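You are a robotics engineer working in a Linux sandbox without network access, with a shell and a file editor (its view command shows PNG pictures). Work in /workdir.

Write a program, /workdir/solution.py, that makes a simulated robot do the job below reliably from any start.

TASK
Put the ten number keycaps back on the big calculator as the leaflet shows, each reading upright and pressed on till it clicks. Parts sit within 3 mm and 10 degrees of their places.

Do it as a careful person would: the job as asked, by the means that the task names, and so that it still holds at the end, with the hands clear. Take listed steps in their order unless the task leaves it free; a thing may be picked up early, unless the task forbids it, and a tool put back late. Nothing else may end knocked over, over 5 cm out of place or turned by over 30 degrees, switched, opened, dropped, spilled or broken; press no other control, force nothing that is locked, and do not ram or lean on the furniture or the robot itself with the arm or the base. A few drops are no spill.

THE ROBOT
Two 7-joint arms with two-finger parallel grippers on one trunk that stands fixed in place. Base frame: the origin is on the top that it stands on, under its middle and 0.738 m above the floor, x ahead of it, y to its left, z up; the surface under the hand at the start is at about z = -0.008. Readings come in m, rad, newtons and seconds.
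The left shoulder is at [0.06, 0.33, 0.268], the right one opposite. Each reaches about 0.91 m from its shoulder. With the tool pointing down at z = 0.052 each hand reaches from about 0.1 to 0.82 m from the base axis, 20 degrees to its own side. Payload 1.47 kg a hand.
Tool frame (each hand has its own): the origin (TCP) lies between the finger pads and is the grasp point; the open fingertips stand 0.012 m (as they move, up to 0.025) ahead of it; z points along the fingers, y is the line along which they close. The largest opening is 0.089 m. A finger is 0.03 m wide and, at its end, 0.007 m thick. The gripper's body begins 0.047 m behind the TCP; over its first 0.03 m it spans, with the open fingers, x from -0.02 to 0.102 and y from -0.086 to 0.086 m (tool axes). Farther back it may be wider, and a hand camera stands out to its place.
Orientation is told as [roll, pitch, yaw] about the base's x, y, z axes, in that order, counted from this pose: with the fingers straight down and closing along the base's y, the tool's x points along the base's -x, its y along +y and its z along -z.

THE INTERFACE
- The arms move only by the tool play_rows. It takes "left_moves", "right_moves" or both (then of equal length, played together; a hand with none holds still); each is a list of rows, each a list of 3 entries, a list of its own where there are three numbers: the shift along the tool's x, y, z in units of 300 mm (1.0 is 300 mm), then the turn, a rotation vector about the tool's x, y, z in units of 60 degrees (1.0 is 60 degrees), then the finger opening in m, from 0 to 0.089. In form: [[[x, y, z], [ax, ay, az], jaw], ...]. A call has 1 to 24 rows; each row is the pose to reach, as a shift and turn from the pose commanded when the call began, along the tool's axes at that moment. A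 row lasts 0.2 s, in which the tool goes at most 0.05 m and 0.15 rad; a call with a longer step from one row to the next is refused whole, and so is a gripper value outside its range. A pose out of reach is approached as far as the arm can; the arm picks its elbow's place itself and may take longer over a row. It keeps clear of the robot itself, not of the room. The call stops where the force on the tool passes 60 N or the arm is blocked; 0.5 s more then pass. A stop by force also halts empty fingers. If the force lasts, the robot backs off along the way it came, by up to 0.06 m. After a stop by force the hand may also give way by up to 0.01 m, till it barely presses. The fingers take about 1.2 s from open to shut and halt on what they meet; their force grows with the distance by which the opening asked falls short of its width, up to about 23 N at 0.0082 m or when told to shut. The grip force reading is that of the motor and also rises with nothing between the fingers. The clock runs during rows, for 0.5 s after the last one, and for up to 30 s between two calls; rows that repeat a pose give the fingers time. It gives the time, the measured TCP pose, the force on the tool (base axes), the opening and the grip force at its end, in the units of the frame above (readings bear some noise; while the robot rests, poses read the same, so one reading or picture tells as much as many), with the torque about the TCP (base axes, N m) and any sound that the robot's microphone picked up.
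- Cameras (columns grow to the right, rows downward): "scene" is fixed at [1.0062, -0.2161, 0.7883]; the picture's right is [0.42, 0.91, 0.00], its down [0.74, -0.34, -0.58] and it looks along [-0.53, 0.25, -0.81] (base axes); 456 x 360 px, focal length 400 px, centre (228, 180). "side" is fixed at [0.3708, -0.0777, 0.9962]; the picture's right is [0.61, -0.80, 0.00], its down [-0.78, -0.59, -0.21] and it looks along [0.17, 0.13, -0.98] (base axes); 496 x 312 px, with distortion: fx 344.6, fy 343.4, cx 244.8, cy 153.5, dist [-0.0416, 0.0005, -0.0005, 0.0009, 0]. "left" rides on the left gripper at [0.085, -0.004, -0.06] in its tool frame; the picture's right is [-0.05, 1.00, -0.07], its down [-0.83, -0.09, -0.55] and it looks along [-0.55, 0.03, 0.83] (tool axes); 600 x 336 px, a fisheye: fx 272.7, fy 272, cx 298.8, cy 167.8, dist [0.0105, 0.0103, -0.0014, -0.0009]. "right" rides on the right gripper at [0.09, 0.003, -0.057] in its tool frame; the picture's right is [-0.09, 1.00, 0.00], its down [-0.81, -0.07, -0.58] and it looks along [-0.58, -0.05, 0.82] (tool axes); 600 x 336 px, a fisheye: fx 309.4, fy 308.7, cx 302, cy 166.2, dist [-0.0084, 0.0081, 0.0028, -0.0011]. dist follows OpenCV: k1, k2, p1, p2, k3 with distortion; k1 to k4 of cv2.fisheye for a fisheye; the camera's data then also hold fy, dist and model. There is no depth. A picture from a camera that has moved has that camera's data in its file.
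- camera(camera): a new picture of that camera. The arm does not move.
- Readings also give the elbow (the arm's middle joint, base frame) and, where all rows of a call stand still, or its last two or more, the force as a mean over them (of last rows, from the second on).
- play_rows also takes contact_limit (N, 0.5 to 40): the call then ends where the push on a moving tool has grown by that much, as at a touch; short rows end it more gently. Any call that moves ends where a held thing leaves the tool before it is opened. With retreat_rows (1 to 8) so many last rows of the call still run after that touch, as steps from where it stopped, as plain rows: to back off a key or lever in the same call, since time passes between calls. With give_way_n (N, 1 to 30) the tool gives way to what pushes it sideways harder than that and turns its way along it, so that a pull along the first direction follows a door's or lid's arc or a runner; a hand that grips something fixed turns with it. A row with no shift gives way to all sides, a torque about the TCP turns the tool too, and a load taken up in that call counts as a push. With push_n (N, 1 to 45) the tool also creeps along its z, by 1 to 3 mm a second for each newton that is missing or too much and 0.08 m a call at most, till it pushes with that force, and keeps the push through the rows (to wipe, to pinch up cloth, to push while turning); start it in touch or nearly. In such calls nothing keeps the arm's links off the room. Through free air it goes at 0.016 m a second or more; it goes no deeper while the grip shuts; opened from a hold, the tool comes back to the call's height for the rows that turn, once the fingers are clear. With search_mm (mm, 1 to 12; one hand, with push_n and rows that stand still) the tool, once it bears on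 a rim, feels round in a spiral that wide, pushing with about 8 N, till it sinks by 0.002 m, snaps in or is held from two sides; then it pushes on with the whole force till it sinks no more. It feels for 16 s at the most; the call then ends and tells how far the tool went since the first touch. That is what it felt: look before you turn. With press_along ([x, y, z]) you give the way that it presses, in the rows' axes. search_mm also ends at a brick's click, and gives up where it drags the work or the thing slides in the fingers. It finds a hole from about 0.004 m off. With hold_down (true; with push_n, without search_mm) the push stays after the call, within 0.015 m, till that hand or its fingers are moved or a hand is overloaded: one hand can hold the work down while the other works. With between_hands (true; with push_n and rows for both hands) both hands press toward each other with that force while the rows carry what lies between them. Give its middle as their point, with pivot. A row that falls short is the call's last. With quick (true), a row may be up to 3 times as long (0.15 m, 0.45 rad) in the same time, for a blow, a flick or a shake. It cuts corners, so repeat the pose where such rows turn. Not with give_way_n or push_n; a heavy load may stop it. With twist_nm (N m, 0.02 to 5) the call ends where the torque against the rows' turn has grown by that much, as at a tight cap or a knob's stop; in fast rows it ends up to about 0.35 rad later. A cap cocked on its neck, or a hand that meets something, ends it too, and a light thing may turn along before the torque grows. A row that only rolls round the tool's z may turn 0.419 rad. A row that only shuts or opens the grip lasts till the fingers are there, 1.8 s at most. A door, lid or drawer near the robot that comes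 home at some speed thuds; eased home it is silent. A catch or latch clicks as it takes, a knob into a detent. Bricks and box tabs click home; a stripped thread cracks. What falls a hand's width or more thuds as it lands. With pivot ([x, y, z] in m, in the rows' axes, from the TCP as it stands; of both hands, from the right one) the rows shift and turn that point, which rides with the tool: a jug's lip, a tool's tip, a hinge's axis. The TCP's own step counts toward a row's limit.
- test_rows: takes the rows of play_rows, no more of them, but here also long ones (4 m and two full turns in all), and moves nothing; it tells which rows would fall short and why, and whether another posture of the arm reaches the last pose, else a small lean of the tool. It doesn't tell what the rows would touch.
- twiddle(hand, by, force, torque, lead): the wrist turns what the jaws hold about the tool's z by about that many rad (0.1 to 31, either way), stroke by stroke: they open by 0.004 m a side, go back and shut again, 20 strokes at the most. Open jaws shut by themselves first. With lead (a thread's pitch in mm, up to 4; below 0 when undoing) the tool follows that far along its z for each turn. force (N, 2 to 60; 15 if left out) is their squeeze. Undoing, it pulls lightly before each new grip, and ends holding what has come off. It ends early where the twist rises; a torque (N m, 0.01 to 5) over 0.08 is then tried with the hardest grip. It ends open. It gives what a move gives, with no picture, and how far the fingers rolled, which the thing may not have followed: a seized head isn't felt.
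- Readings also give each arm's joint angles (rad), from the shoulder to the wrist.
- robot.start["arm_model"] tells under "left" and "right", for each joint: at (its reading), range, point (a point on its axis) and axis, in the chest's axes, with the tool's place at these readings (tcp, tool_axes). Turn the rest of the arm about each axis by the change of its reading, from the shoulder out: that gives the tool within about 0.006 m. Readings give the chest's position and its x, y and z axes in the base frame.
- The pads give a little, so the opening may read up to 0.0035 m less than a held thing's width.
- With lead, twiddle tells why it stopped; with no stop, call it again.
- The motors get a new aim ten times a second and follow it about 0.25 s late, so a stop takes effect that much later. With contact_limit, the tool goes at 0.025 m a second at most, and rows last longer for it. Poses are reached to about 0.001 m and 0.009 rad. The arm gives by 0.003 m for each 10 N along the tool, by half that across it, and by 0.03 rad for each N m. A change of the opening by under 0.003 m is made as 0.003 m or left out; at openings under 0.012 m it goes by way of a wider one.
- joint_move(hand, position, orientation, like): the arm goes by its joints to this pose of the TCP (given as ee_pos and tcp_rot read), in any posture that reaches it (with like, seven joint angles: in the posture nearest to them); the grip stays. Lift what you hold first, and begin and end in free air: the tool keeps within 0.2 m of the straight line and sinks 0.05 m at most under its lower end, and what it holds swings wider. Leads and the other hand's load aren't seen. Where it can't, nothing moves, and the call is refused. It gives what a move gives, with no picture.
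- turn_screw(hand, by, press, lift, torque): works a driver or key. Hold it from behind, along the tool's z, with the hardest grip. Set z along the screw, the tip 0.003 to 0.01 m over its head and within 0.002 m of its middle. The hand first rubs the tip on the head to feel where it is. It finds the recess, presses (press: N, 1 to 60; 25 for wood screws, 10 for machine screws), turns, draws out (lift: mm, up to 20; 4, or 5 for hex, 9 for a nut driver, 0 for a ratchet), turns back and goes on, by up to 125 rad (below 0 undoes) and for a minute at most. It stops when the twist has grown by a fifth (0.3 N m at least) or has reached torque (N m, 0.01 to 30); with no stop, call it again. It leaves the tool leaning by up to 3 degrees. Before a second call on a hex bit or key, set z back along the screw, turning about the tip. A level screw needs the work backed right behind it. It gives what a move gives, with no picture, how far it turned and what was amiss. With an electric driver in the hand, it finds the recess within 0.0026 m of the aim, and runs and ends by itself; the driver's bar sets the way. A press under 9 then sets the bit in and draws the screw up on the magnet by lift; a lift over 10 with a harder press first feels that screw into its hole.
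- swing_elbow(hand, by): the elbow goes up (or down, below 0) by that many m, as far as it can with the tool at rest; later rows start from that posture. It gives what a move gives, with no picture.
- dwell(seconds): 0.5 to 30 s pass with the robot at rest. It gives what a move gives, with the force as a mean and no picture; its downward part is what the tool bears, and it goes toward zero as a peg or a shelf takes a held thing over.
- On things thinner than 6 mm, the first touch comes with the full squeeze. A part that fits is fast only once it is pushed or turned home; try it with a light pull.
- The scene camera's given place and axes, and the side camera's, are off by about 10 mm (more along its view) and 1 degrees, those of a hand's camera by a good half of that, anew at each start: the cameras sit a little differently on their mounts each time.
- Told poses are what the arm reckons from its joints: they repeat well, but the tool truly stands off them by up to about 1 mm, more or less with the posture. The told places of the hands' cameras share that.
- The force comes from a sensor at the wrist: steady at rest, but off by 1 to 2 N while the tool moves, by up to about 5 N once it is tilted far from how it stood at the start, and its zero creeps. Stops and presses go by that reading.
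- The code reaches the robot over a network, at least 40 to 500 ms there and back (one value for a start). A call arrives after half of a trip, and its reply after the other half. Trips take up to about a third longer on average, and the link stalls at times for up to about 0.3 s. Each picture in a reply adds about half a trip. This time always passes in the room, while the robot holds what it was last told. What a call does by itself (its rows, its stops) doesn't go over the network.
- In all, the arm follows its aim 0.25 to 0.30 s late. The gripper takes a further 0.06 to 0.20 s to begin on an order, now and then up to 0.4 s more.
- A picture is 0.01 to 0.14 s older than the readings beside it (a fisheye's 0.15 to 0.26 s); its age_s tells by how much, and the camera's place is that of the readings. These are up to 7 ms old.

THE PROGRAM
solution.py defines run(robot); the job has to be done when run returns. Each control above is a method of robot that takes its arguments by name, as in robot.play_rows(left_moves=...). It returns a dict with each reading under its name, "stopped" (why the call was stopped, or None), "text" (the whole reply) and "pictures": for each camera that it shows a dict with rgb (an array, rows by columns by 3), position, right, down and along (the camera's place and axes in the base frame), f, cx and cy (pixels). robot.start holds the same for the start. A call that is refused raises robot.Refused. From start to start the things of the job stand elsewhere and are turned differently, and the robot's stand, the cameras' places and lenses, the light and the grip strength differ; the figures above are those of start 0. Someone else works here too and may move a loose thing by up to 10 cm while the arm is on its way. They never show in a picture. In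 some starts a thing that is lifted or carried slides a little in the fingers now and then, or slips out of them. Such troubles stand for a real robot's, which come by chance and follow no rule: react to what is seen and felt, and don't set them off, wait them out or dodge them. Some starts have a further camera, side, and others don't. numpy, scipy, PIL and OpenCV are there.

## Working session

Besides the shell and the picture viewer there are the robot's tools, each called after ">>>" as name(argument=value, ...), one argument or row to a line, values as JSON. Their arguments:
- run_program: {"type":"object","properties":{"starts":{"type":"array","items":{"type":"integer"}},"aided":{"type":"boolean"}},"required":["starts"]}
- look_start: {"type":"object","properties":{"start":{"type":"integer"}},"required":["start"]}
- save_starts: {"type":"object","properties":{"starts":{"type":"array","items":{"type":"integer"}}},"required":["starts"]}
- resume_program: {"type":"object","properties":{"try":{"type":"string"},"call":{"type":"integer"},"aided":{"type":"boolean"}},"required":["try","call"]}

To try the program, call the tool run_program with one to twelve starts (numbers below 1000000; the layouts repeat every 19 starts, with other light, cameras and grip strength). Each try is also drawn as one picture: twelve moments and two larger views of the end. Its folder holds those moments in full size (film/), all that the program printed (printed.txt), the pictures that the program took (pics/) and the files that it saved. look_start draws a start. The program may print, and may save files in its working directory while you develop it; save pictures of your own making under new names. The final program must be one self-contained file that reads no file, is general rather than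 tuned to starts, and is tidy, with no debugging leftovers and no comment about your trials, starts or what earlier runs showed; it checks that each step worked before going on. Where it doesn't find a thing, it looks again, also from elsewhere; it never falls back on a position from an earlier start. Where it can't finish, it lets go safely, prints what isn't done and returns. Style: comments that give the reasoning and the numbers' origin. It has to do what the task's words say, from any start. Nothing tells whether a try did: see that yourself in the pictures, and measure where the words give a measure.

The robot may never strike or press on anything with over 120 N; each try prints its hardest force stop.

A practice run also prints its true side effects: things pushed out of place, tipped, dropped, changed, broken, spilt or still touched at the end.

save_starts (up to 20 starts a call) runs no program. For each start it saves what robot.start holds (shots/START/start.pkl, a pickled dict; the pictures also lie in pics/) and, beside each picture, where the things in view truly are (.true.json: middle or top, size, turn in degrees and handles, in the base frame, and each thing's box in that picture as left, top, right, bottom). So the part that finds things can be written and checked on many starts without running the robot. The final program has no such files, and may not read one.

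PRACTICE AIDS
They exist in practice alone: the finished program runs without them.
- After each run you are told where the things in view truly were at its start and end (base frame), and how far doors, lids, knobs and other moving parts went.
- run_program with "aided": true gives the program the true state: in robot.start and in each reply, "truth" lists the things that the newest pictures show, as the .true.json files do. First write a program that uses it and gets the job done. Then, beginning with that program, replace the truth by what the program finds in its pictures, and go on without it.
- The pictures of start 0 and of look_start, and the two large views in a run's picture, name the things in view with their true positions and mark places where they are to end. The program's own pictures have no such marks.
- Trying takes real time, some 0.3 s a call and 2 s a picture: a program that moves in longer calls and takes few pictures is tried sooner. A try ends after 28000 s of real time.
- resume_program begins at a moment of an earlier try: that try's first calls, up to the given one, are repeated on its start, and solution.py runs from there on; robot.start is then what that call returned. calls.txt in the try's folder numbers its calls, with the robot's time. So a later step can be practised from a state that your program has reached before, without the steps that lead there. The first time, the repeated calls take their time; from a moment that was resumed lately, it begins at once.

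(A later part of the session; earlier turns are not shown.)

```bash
    return min(c, key=lambda t: np.linalg.norm(t['centre'] - p)) if c else None
def _looked(a, v):
    arm = a[0]
    _L['views'].append(dict(v.lens, rgb=cv2.imencode('.png', v.lens['rgb'])[1], tool=arm.tool, side=arm.side, opening=arm.opening, q=arm.joints, truth=_L['truth'], call=_L['calls'], keypad=_L['job'].desk.keypad, filled=list(_L['job'].desk.filled), caps=[(c.pose, c.digit) for c in _L['job'].desk.caps]))
    t = _near_truth(apply(arm.tool, [0, 0, .025])); s = _state(arm)
    if t and np.linalg.norm(t['centre'] - apply(arm.tool, [0, 0, .025])) < .06: s += f" true in-tool {(apply(np.linalg.inv(arm.tool), t['centre'])*1000).round(1)} tilt{t['tilt']}"
    return s
class _Robot:
    def __init__(s, r): s.r = r; s.start = r.start; s.Refused = r.Refused
    def __getattr__(s, n):
        def g(**k):
            try: r = getattr(s.r, n)(**k)
            except s.r.Refused as e:
                _say('REFUSED', n, e, k.get('hand'), np.round(k.get('position', 0), 3), np.round(k.get('like', 0), 2)); _L['events'].append(('refused', False)); raise
            _L['calls'] += 1
            if n == 'camera': _L['truth'] = r.get('truth')
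            if r.get('heard'): _say('HEARD', r['heard'])
            if r.get('stopped') and 'as much as was asked' not in r['stopped']: _say('STOPPED', r['stopped']); _L['events'].append(('stop:' + r['stopped'][:50], False))
            for q in r:
                if 'out of reach' in q: _say('REACH', q[:12], str(r[q])[:140]); _L['events'].append(('reach', False))
            if n == 'play_rows' and _L.get('press'):
                _say('   ', _state(_L['press']))
            return r
        return g
_run, _init, _press = run, Job.__init__, Job.press
def _i(s, robot): _init(s, robot); _L['job'] = s
def _p(s, arm, *a):
    _L['press'] = arm
    try: return _press(s, arm, *a)
    finally: _L['press'] = None
Job.__init__, Job.press = _i, _p
for _n in [n for n in vars(Job) if not n.startswith('_') and n not in ('forget', 'sits_on_stem', 'track_keypad') and callable(getattr(Job, n))]: _wrap(Job, _n)
_wrap(Job, 'track_keypad', extra=lambda a, r: _f(a[0].desk.keypad) + ' share %.2f' % _L['share'])
_fe = fit_edges
def fit_edges(*a, **k):
    r = _fe(*a, **k); _L['share'] = r[1]; return r
_wrap(Hands, 'carry', False, lambda a, r: _state(a[1]))
_wrap(Hands, 'transfer', False, lambda a, r: a[1].side + ' ' + _f(a[2]) + str(a[1].joints.round(1)))
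_wrap(Arm, 'look', extra=_looked)
for _n in ('touch', 'settle_at', 'set_jaw'): _wrap(Arm, _n, extra=lambda a, r: _state(a[0]))
for _n in ('find_leaflet', 'calibrate', 'choose_plan', 'find_any_pose', 'find_face_up'): _wrap(globals(), _n, False)
_mf = match_face
def match_face(view, face, drawings, reach):
    r = _mf(view, face, drawings, reach)
    if len(drawings) == 1 and reach > 0.002: _say('in-hand', _f(r[0]))
    return r
def run(robot):
    t = time.time()
    try: _run(_Robot(robot))
    finally:
        j = _L['job']; d = j.desk
        open('trace.txt', 'w').write('\n'.join(_L['lines']) + '\n')
        pickle.dump(dict(start=robot.start, log=_L['views'], err={a.side: a.camera_error for a in j.arms}, desk=dict(vars(d), caps=[])), open('log.pkl', 'wb'))
        print('filled', d.filled, 'real', round(time.time() - t), 'pics', len(_L['views']), 'fails', dict(Counter(n for n, r in _L['events'] if not r and n not in ('touch', 'set_jaw', 'take_stock', 'let_go', 'do'))), 'laid', sum(n == 'lay_down' for n, r in _L['events']))
E
sed -i 's/^FREE = (0.003/SHIFTING = (0.001, 0.001, 0.001, 1e-4, 1e-4, 1e-4)\nFREE = (0.003/' src/e_caps.py
cat > build.sh <<'E'
#!/bin/sh
cd /workdir; if [ "$1" = final ]; then cat src/[a-y]_*.py > solution.py; else cat src/[a-z]_*.py > solution.py; fi; python3 -c "import solution" && wc -l solution.py
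E
chmod +x build.sh; ./build.sh
cat > t12.py <<'E'
from dev import *
from truth import truth
def desk_of(s):
    st=pickle.load(open(f'shots/{s}/start.pkl','rb')); tr=truth(s)
    link=Link(types.SimpleNamespace(start=st)); arms=[Arm(link,k) for k in ('left','right')]; D=Desk(arms)
    D.keypad,D.scale=true_keypad(tr); D.table=D.keypad[2,3]
    for t in tr:
        T=level(*t['centre'][:2],D.table,np.radians(t['yaw']))
        if 'leaflet' in t['name']: D.leaflet=T@pose(position=(0,-.097,0))
        if 'tray' in t['name']: D.trays.append((T,np.array(t['size'][:2])/2,TRAY_FLOOR*t['size'][0],TRAY_RIM*t['size'][0]))
        if 'number' in t['name']:
            c=Cap.__new__(Cap); c.pose=level(*t['centre'],np.radians(t['yaw']))@pose(turn('x',np.pi*(t['tilt']>170))); c.digit=5; c.tilt=t['tilt']; D.caps.append(c)
    return D,arms
if __name__=='__main__':
  for s in map(int,sys.argv[1:]):
    D,arms=desk_of(s); out=[]
    for c in D.caps:
        t=time.time(); p=choose_plan(D,arms,c,Counter())
        if p is None or p.cost>3: print(s,c.centre,c.tilt,p and f"{p.cost:.1f} {p.kind[0]} {[int(k) for k in p.kind[1:]]} {p.to_stem} open{p.opening:.3f} {np.linalg.inv(p.grasp)[:3,3]} goal{p.goal[:3,3]} lean{np.degrees(np.arcsin(p.goal[2,0])):.0f}",round(time.time()-t,1))
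E
python3 t12.py 0 1 2 3 4 5 6 7 8 > /tmp/a.txt & python3 t12.py 9 10 11 12 13 14 15 16 17 18; wait; cat /tmp/a.txt
```

```text
1600 solution.py
9 [0.358 0.351 0.001] 0 4.1 left [3] True open0.027 [0.006 0.    0.023] goal[0.269 0.094 0.04 ] lean0 0.1
9 [ 0.138 -0.028  0.001] 0 7.5 left [3, -1] False open0.034 [0.004 0.    0.023] goal[ 0.187 -0.041  0.024] lean-15 1.9
9 [ 0.121 -0.103  0.001] 0 4.9 left [3] True open0.034 [-0.003  0.     0.023] goal[0.276 0.09  0.04 ] lean0 2.0
9 [ 0.087 -0.192  0.001] 0 8.4 left [2] True open0.034 [-0.003 -0.     0.023] goal[0.272 0.089 0.04 ] lean0 1.6
10 [0.233 0.387 0.009] 0 8.6 left [0, -1] False open0.034 [0.012 0.    0.021] goal[0.287 0.36  0.032] lean-15 1.6
10 [ 0.29  -0.336  0.009] 0 3.2 left [2] True open0.034 [ 0.006 -0.     0.023] goal[0.301 0.008 0.049] lean0 0.2
11 [0.44  0.271 0.006] 0 11.9 right [3, 2] False open0.028 [-0.012  0.     0.021] goal[0.38  0.306 0.03 ] lean30 1.8
12 [ 0.131 -0.015  0.006] 0 8.3 left [1, -1] False open0.034 [ 0.004 -0.     0.023] goal[ 0.205 -0.052  0.029] lean-15 1.9
12 [ 0.078 -0.113  0.006] 0 9.8 left [3, -1] False open0.034 [0.004 0.    0.023] goal[ 0.211 -0.126  0.029] lean-15 2.1
12 [ 0.191 -0.211  0.006] 0 12.5 left [2, 2] False open0.027 [-0.    -0.     0.027] goal[ 0.203 -0.125  0.03 ] lean30 1.9
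12 [ 0.076 -0.162  0.006] 0 4.9 left [3] True open0.034 [0.    0.    0.023] goal[0.273 0.097 0.046] lean0 1.9
13 [0.386 0.182 0.01 ] 0 5.7 right [2, 0] False open0.034 [-0.016 -0.     0.021] goal[0.366 0.22  0.031] lean0 1.9
13 [ 0.197 -0.309  0.01 ] 0 7.5 left [3] True open0.034 [-0.003  0.     0.023] goal[0.294 0.003 0.05 ] lean0 1.4
14 [0.202 0.247 0.005] 0 4.3 right [1] True open0.034 [-0.    -0.     0.023] goal[0.254 0.075 0.046] lean0 0.1
14 [0.183 0.306 0.005] 0 9.1 right [1, -1] False open0.034 [ 0.004 -0.     0.023] goal[0.282 0.258 0.028] lean-15 1.9
14 [0.21  0.412 0.005] 0 7.8 left [0, -1] False open0.034 [0.004 0.    0.023] goal[0.272 0.425 0.028] lean-15 1.8
15 [0.218 0.017 0.004] 180 18.5 right [2, 12] False open0.034 [-0.004 -0.     0.027] goal[0.23  0.105 0.036] lean0 1.5
15 [0.184 0.123 0.008] 0 4.5 right [3] True open0.028 [0.006 0.    0.023] goal[ 0.297 -0.076  0.049] lean0 1.8
15 [0.343 0.104 0.008] 0 7.5 right [3, 0] False open0.028 [-0.016  0.     0.021] goal[0.282 0.136 0.029] lean0 1.2
15 [0.194 0.254 0.008] 0 5.4 right [2] True open0.034 [ 0.    -0.     0.023] goal[ 0.303 -0.076  0.049] lean0 1.3
16 [0.214 0.242 0.005] 0 3.1 right [1] True open0.034 [-0.    -0.     0.023] goal[0.277 0.046 0.044] lean0 0.1
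16 [0.212 0.295 0.005] 0 5.5 right [2] True open0.034 [ 0.    -0.     0.023] goal[0.277 0.046 0.044] lean0 1.2
16 [0.421 0.237 0.001] 0 4.0 right [0] True open0.034 [0.003 0.    0.023] goal[0.278 0.043 0.044] lean0 0.1
16 [0.225 0.427 0.005] 0 9.4 right [1, 2] False open0.034 [-0.004 -0.     0.025] goal[0.289 0.396 0.028] lean30 1.2
16 [ 0.206 -0.148  0.005] 0 7.7 left [1, 1] False open0.027 [-0.016 -0.     0.021] goal[ 0.275 -0.189  0.029] lean15 1.2
17 [0.222 0.201 0.005] 0 3.6 right [0] True open0.028 [-0.006  0.     0.023] goal[0.277 0.068 0.044] lean0 0.1
17 [ 0.102 -0.226  0.001] 0 10.2 right [2, -2] False open0.034 [ 0.012 -0.     0.021] goal[ 0.27  -0.226  0.029] lean-30 1.2
18 [ 0.291 -0.34   0.009] 0 5.9 left [0, 0] False open0.027 [0.012 0.    0.021] goal[ 0.327 -0.328  0.03 ] lean0 1.2
18 [ 0.405 -0.208  0.009] 0 5.7 left [2, 0] False open0.034 [-0.012 -0.     0.021] goal[ 0.411 -0.255  0.03 ] lean0 1.2
0 [ 0.843 -0.01  -0.001] 0 9.0 left [0, 3] False open0.034 [-0.008  0.     0.025] goal[0.645 0.096 0.022] lean45 1.8
0 [0.829 0.17  0.003] 0 6.0 left [1, 2] False open0.034 [-0.008 -0.     0.021] goal[0.661 0.173 0.021] lean30 1.7
2 [0.228 0.187 0.009] 0 8.3 right [1, 0] False open0.027 [-0.016 -0.     0.021] goal[0.278 0.219 0.029] lean0 1.7
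2 [ 0.187 -0.228  0.009] 0 4.8 left [0] True open0.034 [-0.     0.     0.023] goal[0.29  0.024 0.048] lean0 1.7
3 [0.192 0.251 0.001] 0 6.3 right [2] True open0.028 [-0.003 -0.     0.023] goal[0.311 0.015 0.04 ] lean0 1.5
3 [0.222 0.375 0.001] 0 8.7 right [0] True open0.028 [0.006 0.    0.023] goal[0.312 0.012 0.04 ] lean0 1.7
4 [0.435 0.063 0.005] 0 6.3 right [2, 0] False open0.034 [-0.016 -0.     0.021] goal[0.391 0.101 0.026] lean0 1.9
4 [ 0.215 -0.261  0.005] 0 3.9 left [2] True open0.034 [ 0.    -0.     0.023] goal[ 0.274 -0.068  0.046] lean0 0.1
4 [ 0.174 -0.399  0.005] 0 11.0 right [2, -2] False open0.034 [0.008 0.    0.023] goal[ 0.275 -0.423  0.029] lean-30 2.0
4 [ 0.333 -0.26   0.005] 0 3.5 left [0] True open0.029 [-0.006  0.     0.023] goal[ 0.276 -0.063  0.046] lean0 0.2
4 [ 0.206 -0.436  0.005] 0 7.4 right [1, -1] False open0.034 [ 0.004 -0.     0.023] goal[ 0.268 -0.437  0.028] lean-15 1.7
5 [0.224 0.328 0.001] 0 4.2 right [1] True open0.034 [-0.    -0.     0.023] goal[0.256 0.16  0.041] lean0 0.2
5 [0.209 0.393 0.001] 0 7.0 left [3, -1] False open0.034 [-0.     0.     0.023] goal[0.274 0.42  0.02 ] lean-15 1.6
5 [0.208 0.521 0.001] 0 3.2 left [3] True open0.034 [0.    0.    0.023] goal[0.256 0.16  0.041] lean0 0.1
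5 [ 0.11  -0.112 -0.003] 0 3.6 left [3] True open0.034 [-0.003  0.     0.023] goal[0.259 0.161 0.041] lean0 0.2
6 [0.466 0.231 0.007] 0 5.3 right [2, 0] False open0.034 [-0.012 -0.     0.021] goal[0.442 0.279 0.028] lean0 1.7
7 [ 0.345 -0.159  0.004] 0 5.2 left [3, 0] False open0.034 [-0.012  0.     0.021] goal[ 0.357 -0.195  0.024] lean0 1.7
8 [ 0.163 -0.252  0.006] 0 9.1 left [3, -1] False open0.034 [0.004 0.    0.023] goal[ 0.272 -0.227  0.032] lean-15 1.9
```

```bash
cd /workdir && cat build.sh && wc -l src/* && cat src/a_head.py src/b_arm.py
```

```text
#!/bin/sh
cd /workdir; if [ "$1" = final ]; then cat src/[a-y]_*.py > solution.py; else cat src/[a-z]_*.py > solution.py; fi; python3 -c "import solution" && wc -l solution.py
  264 src/a_head.py
  191 src/b_arm.py
  114 src/c_edges.py
   79 src/d_keypad.py
  121 src/e_caps.py
  154 src/f_desk.py
   96 src/g_hands.py
  154 src/h_plan.py
  337 src/i_job.py
   90 src/z_log.py
 1600 total
"""Put the ten number keycaps back on the calculator.

The hand cameras map the desk and are calibrated on the calculator's own keys.  Each cap's
digit and pose come from fitting its shape to close views.  In the leaflet's order each cap is
then taken, slid onto its stem, let go, and pressed with the shut fingertips until it clicks.
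Caps that lie awkwardly are first moved or turned over.  Lengths are in m, poses are 4 x 4.
"""
import itertools
from collections import Counter, namedtuple

import cv2
import numpy as np
from scipy import ndimage
from scipy.optimize import least_squares
from scipy.spatial import ConvexHull
from scipy.spatial.transform import Rotation

# The leaflet's steps, in its order: digit -> (column, row), counted from the 5 to the right
# and toward the display.
PLACES = {9: (1, 1), 8: (0, 1), 7: (-1, 1), 6: (1, 0), 5: (0, 0), 4: (-1, 0),
          3: (1, -1), 2: (0, -1), 1: (-1, -1), 0: (-1, -2)}
FIXED_KEYS = [(c, r) for c in (-2, 2) for r in (1, 0, -1, -2)] + [(0, -2), (1, -2)]

# Part sizes, measured by camera and touch, for a calculator 171 mm wide.  Calculator and caps
# share one scale factor, which is found at run time from the spacing of the stems.
KEY_PITCH = np.array([0.02877, 0.02774])
PLATE_TOP, STEM_TOP, KEY_TOP = 0.0206, 0.0275, 0.0342       # above the table
STEM_HALF = 0.0032
# From the stem of the 5: the case, and the black plate under the keys.
BODY_X, BODY_FRONT, DISPLAY_FRONT, BODY_BACK = 0.0855, -0.0777, 0.056, 0.1283
PLATE_LOW, PLATE_HIGH = np.array([-0.0767, -0.0711, 0.0205]), np.array([0.0767, 0.0434, PLATE_TOP])
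CAP_HALF = np.array([0.01032, 0.0098, 0.0067])
SKIRT = 0.008               # the cap's sides are upright this far up, then they taper
SOCKET_DEPTH = 0.006        # from touching the stem to sitting loosely on it
CLICK_TRAVEL = 0.0012       # and from there to home
TRAY_RIM, TRAY_FLOOR = 0.046, 0.014                         # heights per length of the tray
RIM_HALF = 0.0025
LEAFLET_WIDTH, LEAFLET_HEIGHT, LEAFLET_SLOPE = 0.42, 0.324, np.radians(55)

POLE = np.zeros(2)                                          # the mast between the two arms
RANDOM = np.random.default_rng(0)
UP = np.array([0.0, 0.0, 1.0])
FINGERS_DOWN = np.diag([-1.0, 1.0, -1.0])                   # the tool's axes at zero angles


class Failed(Exception):
    """A step did not work; the text says which."""


# ---------------------------------------------------------------- geometry

def turn(axis, angle):
    return Rotation.from_euler(axis, angle).as_matrix()


def pose(rotation=np.eye(3), position=(0, 0, 0)):
    T = np.eye(4)
    T[:3, :3], T[:3, 3] = rotation, position
    return T


def shifted(T, by):
    return pose(T[:3, :3], T[:3, 3] + by)


def nudged(T, step):
    """T after a shift (step[:3]) and a turn (step[3:]) in its own axes."""
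    return T @ pose(Rotation.from_rotvec(step[3:]).as_matrix(), step[:3])


def difference(T, to):
    """The step for which nudged(T, step) equals `to`."""
    D = np.linalg.inv(T) @ to
    return np.r_[D[:3, 3], Rotation.from_matrix(D[:3, :3]).as_rotvec()]


def apply(T, points):
    return np.asarray(points, float) @ T[:3, :3].T + T[:3, 3]


def between(start, goal, step):
    """Poses on the straight way to the goal, at most `step` and 0.13 rad (one row) apart."""
    whole = difference(start, goal)
    n = int(max(np.linalg.norm(whole[:3]) / step, np.linalg.norm(whole[3:]) / 0.13)) + 1
    return [nudged(start, whole * k / n) for k in range(1, n + 1)]


def raised(T, height):
    return shifted(T, UP * max(0, height - T[2, 3]))


def level(x, y, z, yaw):
    return pose(turn("z", yaw), (x, y, z))


def yaw_of(T):
    return np.arctan2(T[1, 0], T[0, 0])


def unit(v):
    return v / np.linalg.norm(v, axis=-1, keepdims=True)


def wrapped(angle):
    return (angle + np.pi) % (2 * np.pi) - np.pi


def grid(*axes):
    return np.stack(np.meshgrid(*axes, indexing="ij"), -1).reshape(-1, len(axes)).astype(float)


def pointing_down(yaw, pitch=0.0):
    """Tool axes with level jaws; a positive pitch raises the camera's side of the hand."""
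    return turn("z", yaw) @ turn("y", pitch) @ FINGERS_DOWN


def box(frame, low, high, is_round=False):
    """An obstacle, square or a cylinder: (base-to-box transform, half sizes, is_round)."""
    low, high = np.array(low, float), np.array(high, float)
    return np.linalg.inv(frame @ pose(position=(low + high) / 2)), (high - low) / 2, is_round


def clearance(points, boxes, enough=0.06):
    """Least distance of each set of points (..., n, 3) from the boxes, negative inside."""
    least = np.full(np.shape(points)[:-2], enough)
    flat = np.reshape(points, (-1, 3)).T
    middle, extent = (flat.max(1) + flat.min(1)) / 2, np.ptp(flat, axis=1) / 2
    for inverse, half, is_round in boxes:
        R = inverse[:3, :3]
        if (np.abs(apply(inverse, middle)) - np.abs(R) @ extent - half).max() < enough:
            x, y, z = np.abs(R @ flat + inverse[:3, 3:])
            level = np.hypot(x, y) - half[0] if is_round else np.maximum(x - half[0], y - half[1])
            outside = np.maximum(level, z - half[2]).reshape(np.shape(points)[:-1])
            least = np.minimum(least, outside.min(-1))
    return least


def placed(poses, points):
    """The points as they lie at each of the poses."""
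    poses = np.asarray(poses)
    return points @ poses[:, :3, :3].transpose(0, 2, 1) + poses[:, None, :3, 3]


def tip_ahead(opening):
    """How far the fingertips stand ahead of the TCP (measured by touching the table)."""
    return np.interp(opening, [0, 0.018, 0.03, 0.04, 0.06, 0.089],
                     [0.0239, 0.025, 0.0247, 0.0238, 0.0207, 0.0119])


def finger_points(opening, side):
    """Outline of one finger in tool axes.  It is 30 mm wide and 7 mm thick at its end, and
    steps out 8 mm above that."""
    across, inner, tip = np.linspace(-0.015, 0.015, 7), opening / 2, tip_ahead(opening)
    profile = [(0, 0), (0.0035, 0), (0.007, 0), (0.012, 0.008), (0.017, 0.02), (0, 0.06),
               (0.024, 0.06)]
    return np.array([(x, side * (inner + out), tip - up) for x in across for out, up in profile])


# The gripper's body and the camera on its boom, in tool axes, with a few mm to spare.
BODY_POINTS = np.vstack([grid([-0.024, 0.024], np.linspace(-0.08, 0.08, 7), [-0.042]),
                         grid([0.07, 0.107], [-0.02, 0, 0.02], [-0.043, -0.08]),
                         grid([-0.07, 0.045], [-0.06, 0, 0.06], [-0.095, -0.16, -0.26])])


def hand_points(opening):
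    return np.vstack([finger_points(opening, 1), finger_points(opening, -1), BODY_POINTS])


# ---------------------------------------------------------------- pictures

class View:
    """A picture with its camera.  A hand's views follow that hand's calibration."""

    def __init__(self, picture, arm=None):
        self.lens, self.arm = picture, arm
        self.rgb = np.asarray(picture["rgb"], np.float32)
        # Square roots give edges in shade their due.  The least of red, green and blue tells
        # pale things from the coloured table and trays.
        smooth = cv2.GaussianBlur(self.rgb, (0, 0), 0.6)
        self.tones = np.sqrt(np.dstack([smooth, smooth.min(2)]) + 16)
        axes = np.array([picture["right"], picture["down"], picture["along"]]).T
        self.told = pose(Rotation.from_matrix(axes).as_matrix(), picture["position"])
        self.valid = np.ones(self.rgb.shape[:2], np.float32)
        if arm:
            self.tool = arm.tool
            for side in (1, -1):
                self.valid[self.outline(apply(self.tool, finger_points(arm.opening, side)))] = 0

    @property
    def camera(self):
        return nudged(self.told, self.arm.camera_error) if self.arm else self.told

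    def project(self, points):
        camera, lens = self.camera, self.lens
        x, y, z = np.moveaxis((np.asarray(points) - camera[:3, 3]) @ camera[:3, :3], -1, 0)
        k = lens.get("dist", np.zeros(5))
        if lens.get("model") == "fisheye":
            r = np.hypot(x, y) + 1e-12
            t = np.arctan2(r, z)
            gain = t * np.polyval([k[3], k[2], k[1], k[0], 1], np.minimum(t * t, 2.0)) / r
            u, v = x * gain, y * gain
        else:
            x, y = np.clip(np.array([x, y]) / np.maximum(z, 1e-3), -1.5, 1.5)
            r2 = x * x + y * y
            gain = np.polyval([k[4], k[1], k[0], 1], r2)
            u = x * gain + 2 * k[2] * x * y + k[3] * (r2 + 2 * x * x)
            v = y * gain + k[2] * (r2 + 2 * y * y) + 2 * k[3] * x * y
        return np.stack([lens["cx"] + lens["f"] * u,
                         lens["cy"] + lens.get("fy", lens["f"]) * v], -1)

    def outline(self, points):
        """Mask of the pixels that a convex body through these points covers."""
        mask = np.zeros(self.rgb.shape[:2], np.uint8)
        cv2.fillConvexPoly(mask, cv2.convexHull(np.int32(self.project(points).round())), 1)
        return mask > 0

    def hidden_by(self, boxes):
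        """Mask of the pixels that the boxes cover.  A fisheye bends long edges, so each box
        is drawn in short pieces."""
        mask = np.zeros(self.rgb.shape[:2], bool)
        for inverse, half, _ in boxes:
            pieces = np.ceil(half / 0.03)
            piece = block(-half / pieces, half / pieces)
            for index in grid(*map(np.arange, pieces)):
                corners = apply(np.linalg.inv(inverse), piece + half * ((2 * index + 1) / pieces - 1))
                if ((corners - self.told[:3, 3]) @ self.told[:3, 2]).min() > 0.01:
                    mask |= self.outline(corners)
        return mask

    def sample(self, points):
        """Colours at a 2-D array of points, and whether the picture shows each of them."""
        pixels = self.project(points)
        return read(self.rgb, pixels), read(self.valid, pixels, cv2.BORDER_CONSTANT) > 0.99


def read(image, pixels, border=cv2.BORDER_REPLICATE):
    return cv2.remap(image, np.float32(pixels), None, cv2.INTER_LINEAR, borderMode=border)


def plane(frame, xs, ys, z=0.0):
    """Points of a plane of the frame, indexed [y, x]."""
    x, y = np.meshgrid(xs, ys)
    return apply(frame, np.stack([x, y, np.full_like(x, z)], -1))


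def steps(half, step):
    n = int(round(half / step))
    return np.arange(-n, n + 1) * step


def disc(diameter):
    return cv2.getStructuringElement(cv2.MORPH_ELLIPSE, (diameter, diameter))


def peak(scores):
    """The highest score and its (x, y) from the map's middle, to a fraction of a cell."""
    y, x = np.unravel_index(np.argmax(scores), scores.shape)
    at = np.array([x, y], float)
    if 0 < x < scores.shape[1] - 1 and 0 < y < scores.shape[0] - 1:
        for k, (a, b, c) in enumerate((scores[y, x - 1:x + 2], scores[y - 1:y + 2, x])):
            at[k] += (c - a) / (2 * (2 * b - a - c) + 1e-9)
    return scores[y, x], at - (np.array(scores.shape[::-1]) - 1) / 2


# ---------------------------------------------------------------- arms

class Link:
    """The robot, with its newest readings and the sounds heard so far."""

    def __init__(self, robot):
        self.robot, self.readings, self.heard = robot, dict(robot.start), []

    def call(self, control, **arguments):
        reply = getattr(self.robot, control)(**arguments)
        self.readings.update(reply)
        if reply.get("heard"):
            self.heard.append(str(reply["heard"]))
        return reply


class Arm:
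    """Kinematics and basic moves of one arm."""

    def __init__(self, link, side):
        self.link, self.side = link, side
        self.mirror = 1 if side == "left" else -1
        start = link.robot.start
        model = start["arm_model"][side]
        chest = pose(np.array(start["chest axes"]).T, start["chest position"])
        self.zero, self.limits = np.array(model["at"]), np.array(model["range"])
        self.pivots = apply(chest, model["point"])
        self.axes = unit(np.array(model["axis"]) @ chest[:3, :3].T)
        self.zero_tool = chest @ pose(np.array(model["tool_axes"]).T, model["tcp"])
        self.shoulder = self.pivots[0]
        self.jaw = self.opening
        self.camera_error = np.zeros(6)
        self.mount = np.linalg.inv(self.tool) @ View(start["pictures"][side]).told
        self.parked = False

    def reading(self, name):
        return np.array(self.link.readings[f"{self.side}_{name}"], float)

    @property
    def tool(self):
        return pose(turn("xyz", self.reading("tcp_rot")) @ FINGERS_DOWN, self.reading("ee_pos"))

    @property
    def opening(self):
        return float(self.reading("grip_width"))

    @property
    def joints(self):
        return self.reading("joint angles")

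    @property
    def force(self):
        return self.reading("ft_force")

    def forward(self, q):
        """Tool poses, joint points and joint axes for rows of joint angles."""
        R, t = np.tile(np.eye(3), (len(q), 1, 1)), np.zeros((len(q), 3))
        points, axes = [], []
        for j in range(7):
            points.append(R @ self.pivots[j] + t)
            axes.append(R @ self.axes[j])
            R = R @ Rotation.from_rotvec(np.outer(q[:, j] - self.zero[j], self.axes[j])).as_matrix()
            t = points[-1] - R @ self.pivots[j]
        T = np.tile(np.eye(4), (len(q), 1, 1))
        T[:, :3, :3], T[:, :3, 3] = R, t
        return T @ self.zero_tool, np.stack(points, 1), np.stack(axes, 1)

    def solve(self, poses, q):
        """Joint angles for the poses by damped least squares from q, and each one's cost:
        infinite if it misses, high near a joint's end or near the robot's own columns."""
        poses, q = np.asarray(poses), np.array(q, float)
        for _ in range(25):
            T, points, axes = self.forward(q)
            twist = poses[:, :3, :3] @ T[:, :3, :3].transpose(0, 2, 1)
            # A radian counts as much as 0.2 m, about the length of the hand.
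            miss = np.c_[poses[:, :3, 3] - T[:, :3, 3],
                         0.2 * Rotation.from_matrix(twist).as_rotvec()]
            J = np.concatenate([np.cross(axes, T[:, None, :3, 3] - points), 0.2 * axes], 2)
            normal = J.transpose(0, 2, 1) @ J + 1e-4 * np.eye(6)
            step = (J @ np.linalg.solve(normal, miss[..., None]))[..., 0]
            q += step / np.maximum(1, np.abs(step).max(1, keepdims=True) / 0.4)
            q[:, :6] = np.clip(q[:, :6], self.limits[:6, 0] + 0.04, self.limits[:6, 1] - 0.04)
        q[:, 6] = wrapped(q[:, 6])
        room = np.minimum(q - self.limits[:, 0], self.limits[:, 1] - q)
        cost = (4 * np.maximum(0, 0.7 - room) ** 2).sum(1)
        cost += 100 * np.maximum(0, 0.03 - self.room_to_columns(T, points))
        cost[(np.linalg.norm(miss, axis=1) > 0.001) | (room[:, 6] < 0.1)] = np.inf
        return q, cost

    @staticmethod
    def limb_points(points):
        """Points along the middle of the forearm and the wrist, from the joints' points."""
        forearm = [points[:, 3] + f * (points[:, 5] - points[:, 3]) for f in np.linspace(0, 1, 7)]
        return np.stack(forearm + [points[:, 6]], 1)

    def room_on_way(self, start, goal, boxes):
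        """Least gap to the boxes while all joints turn evenly from one posture to another."""
        T, points, _ = self.forward(np.linspace(start, goal, 60))
        # Forearm and wrist are about 0.1 m thick.
        return min(clearance(placed(T, hand_points(self.opening)), boxes).min(),
                   clearance(self.limb_points(points), boxes, 0.11).min() - 0.05)

    def room_to_columns(self, T, points):
        """Rough gap between the arm and the middle pole or the two shoulder columns."""
        hand = np.concatenate([placed(T, BODY_POINTS), placed(T, np.zeros((1, 3)))], 1)[..., :2]
        limbs = self.limb_points(points)[..., :2]
        own, other = self.shoulder[:2], self.shoulder[:2] * [1, -1]

        def gap(parts, column):
            return np.linalg.norm(parts - column, axis=2).min(1)

        return np.min([gap(limbs, POLE) - 0.09, gap(limbs, other) - 0.17, gap(hand, POLE) - 0.035,
                       gap(hand, other) - 0.09, gap(hand, own) - 0.055], axis=0)

    def postures(self, poses):
        """For each pose the best posture and its cost, with the elbow upright or leaning."""
        poses = np.asarray(poses)
        out = poses[:, :3, 3] - 0.2 * poses[:, :3, 2] - self.shoulder
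        facing = -self.mirror * np.arctan2(out[:, 1], out[:, 0])
        kinds = np.array([[0, 0.2, 0, 2.0, 0, 0.9, 0], [-0.7, 0.4, 0.9, 2.0, 0, 0.9, 0],
                          [0.7, 0.4, -0.9, 2.0, 0, 0.9, 0]])
        seeds = np.tile(kinds, (len(poses), 1))
        seeds[:, 0] += np.repeat(facing, len(kinds))
        goals = np.repeat(poses, len(kinds), 0)
        T, _, axes = self.forward(seeds)
        seeds[:, 6] = np.arctan2((np.cross(T[:, :3, 0], goals[:, :3, 0]) * axes[:, 6]).sum(1),
                                 (T[:, :3, 0] * goals[:, :3, 0]).sum(1))
        q, cost = self.solve(goals, seeds)
        cost = cost.reshape(-1, len(kinds)) + [0, 0.4, 0.4]
        return q[cost.argmin(1) + np.arange(0, len(q), len(kinds))], cost.min(1)

    def jump(self, T, q):
        """Go to a pose by the joints.  False if the robot finds no way there."""
        angles = Rotation.from_matrix(T[:3, :3] @ FINGERS_DOWN).as_euler("xyz")
        try:
            self.link.call("joint_move", hand=self.side, position=T[:3, 3].tolist(),
                           orientation=angles.tolist(), like=list(map(float, q)))
        except self.link.robot.Refused:
            return False
        self.parked = False
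        return self.is_at(T)

    def is_at(self, T):
        off = difference(self.tool, T)
        return np.linalg.norm(off[:3]) < 0.004 and np.linalg.norm(off[3:]) < 0.04

    def rows(self, moves):
        """Arguments of play_rows or test_rows for steps in m and rad."""
        return {f"{self.side}_moves": [[(m[:3] / 0.3).tolist(), (m[3:] / (np.pi / 3)).tolist(),
                                        float(self.jaw)] for m in moves]}

    def follow(self, path, step=0.04, **options):
        """Move through the poses in straight rows.  True if nothing stopped the arm."""
        fine = [self.tool]
        for goal in path:
            fine += between(fine[-1], goal, step)
        # Twenty rows turn by less than half a turn, so their rotation vectors don't wrap.
        for k in range(0, len(fine) - 1, 20):
            moves = [difference(fine[k], T) for T in fine[k + 1:k + 21]]
            reply = self.link.call("play_rows", **self.rows(moves), **options)
            if reply["stopped"] or "out of reach" in reply["text"]:
                return False
        return True

    def shift(self, by, **options):
        return self.follow([shifted(self.tool, by)], **options)

    def settle_at(self, T):
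        """A move ends up to 1 mm off; repeat it until the reading is within half of that."""
        for _ in range(4):
            if not self.follow([T], contact_limit=6):
                return False
            if np.linalg.norm((self.tool - T)[:3, 3]) < 0.0005:
                break
        return True

    def touch(self, by, force=3.0):
        """Creep along `by` until the push has grown by `force`.  True if it met something."""
        self.shift(by, step=0.0015, contact_limit=force)
        return "force" in str(self.link.readings["stopped"])

    def set_jaw(self, opening):
        self.jaw = opening
        self.link.call("play_rows", **self.rows([np.zeros(6)] * 3))

    def look(self):
        # A fisheye picture is up to 0.26 s old, so the arm has to have been still that long.
        self.link.call("dwell", seconds=0.5)
        return View(self.link.robot.camera(camera=self.side)["pictures"][self.side], self)
```

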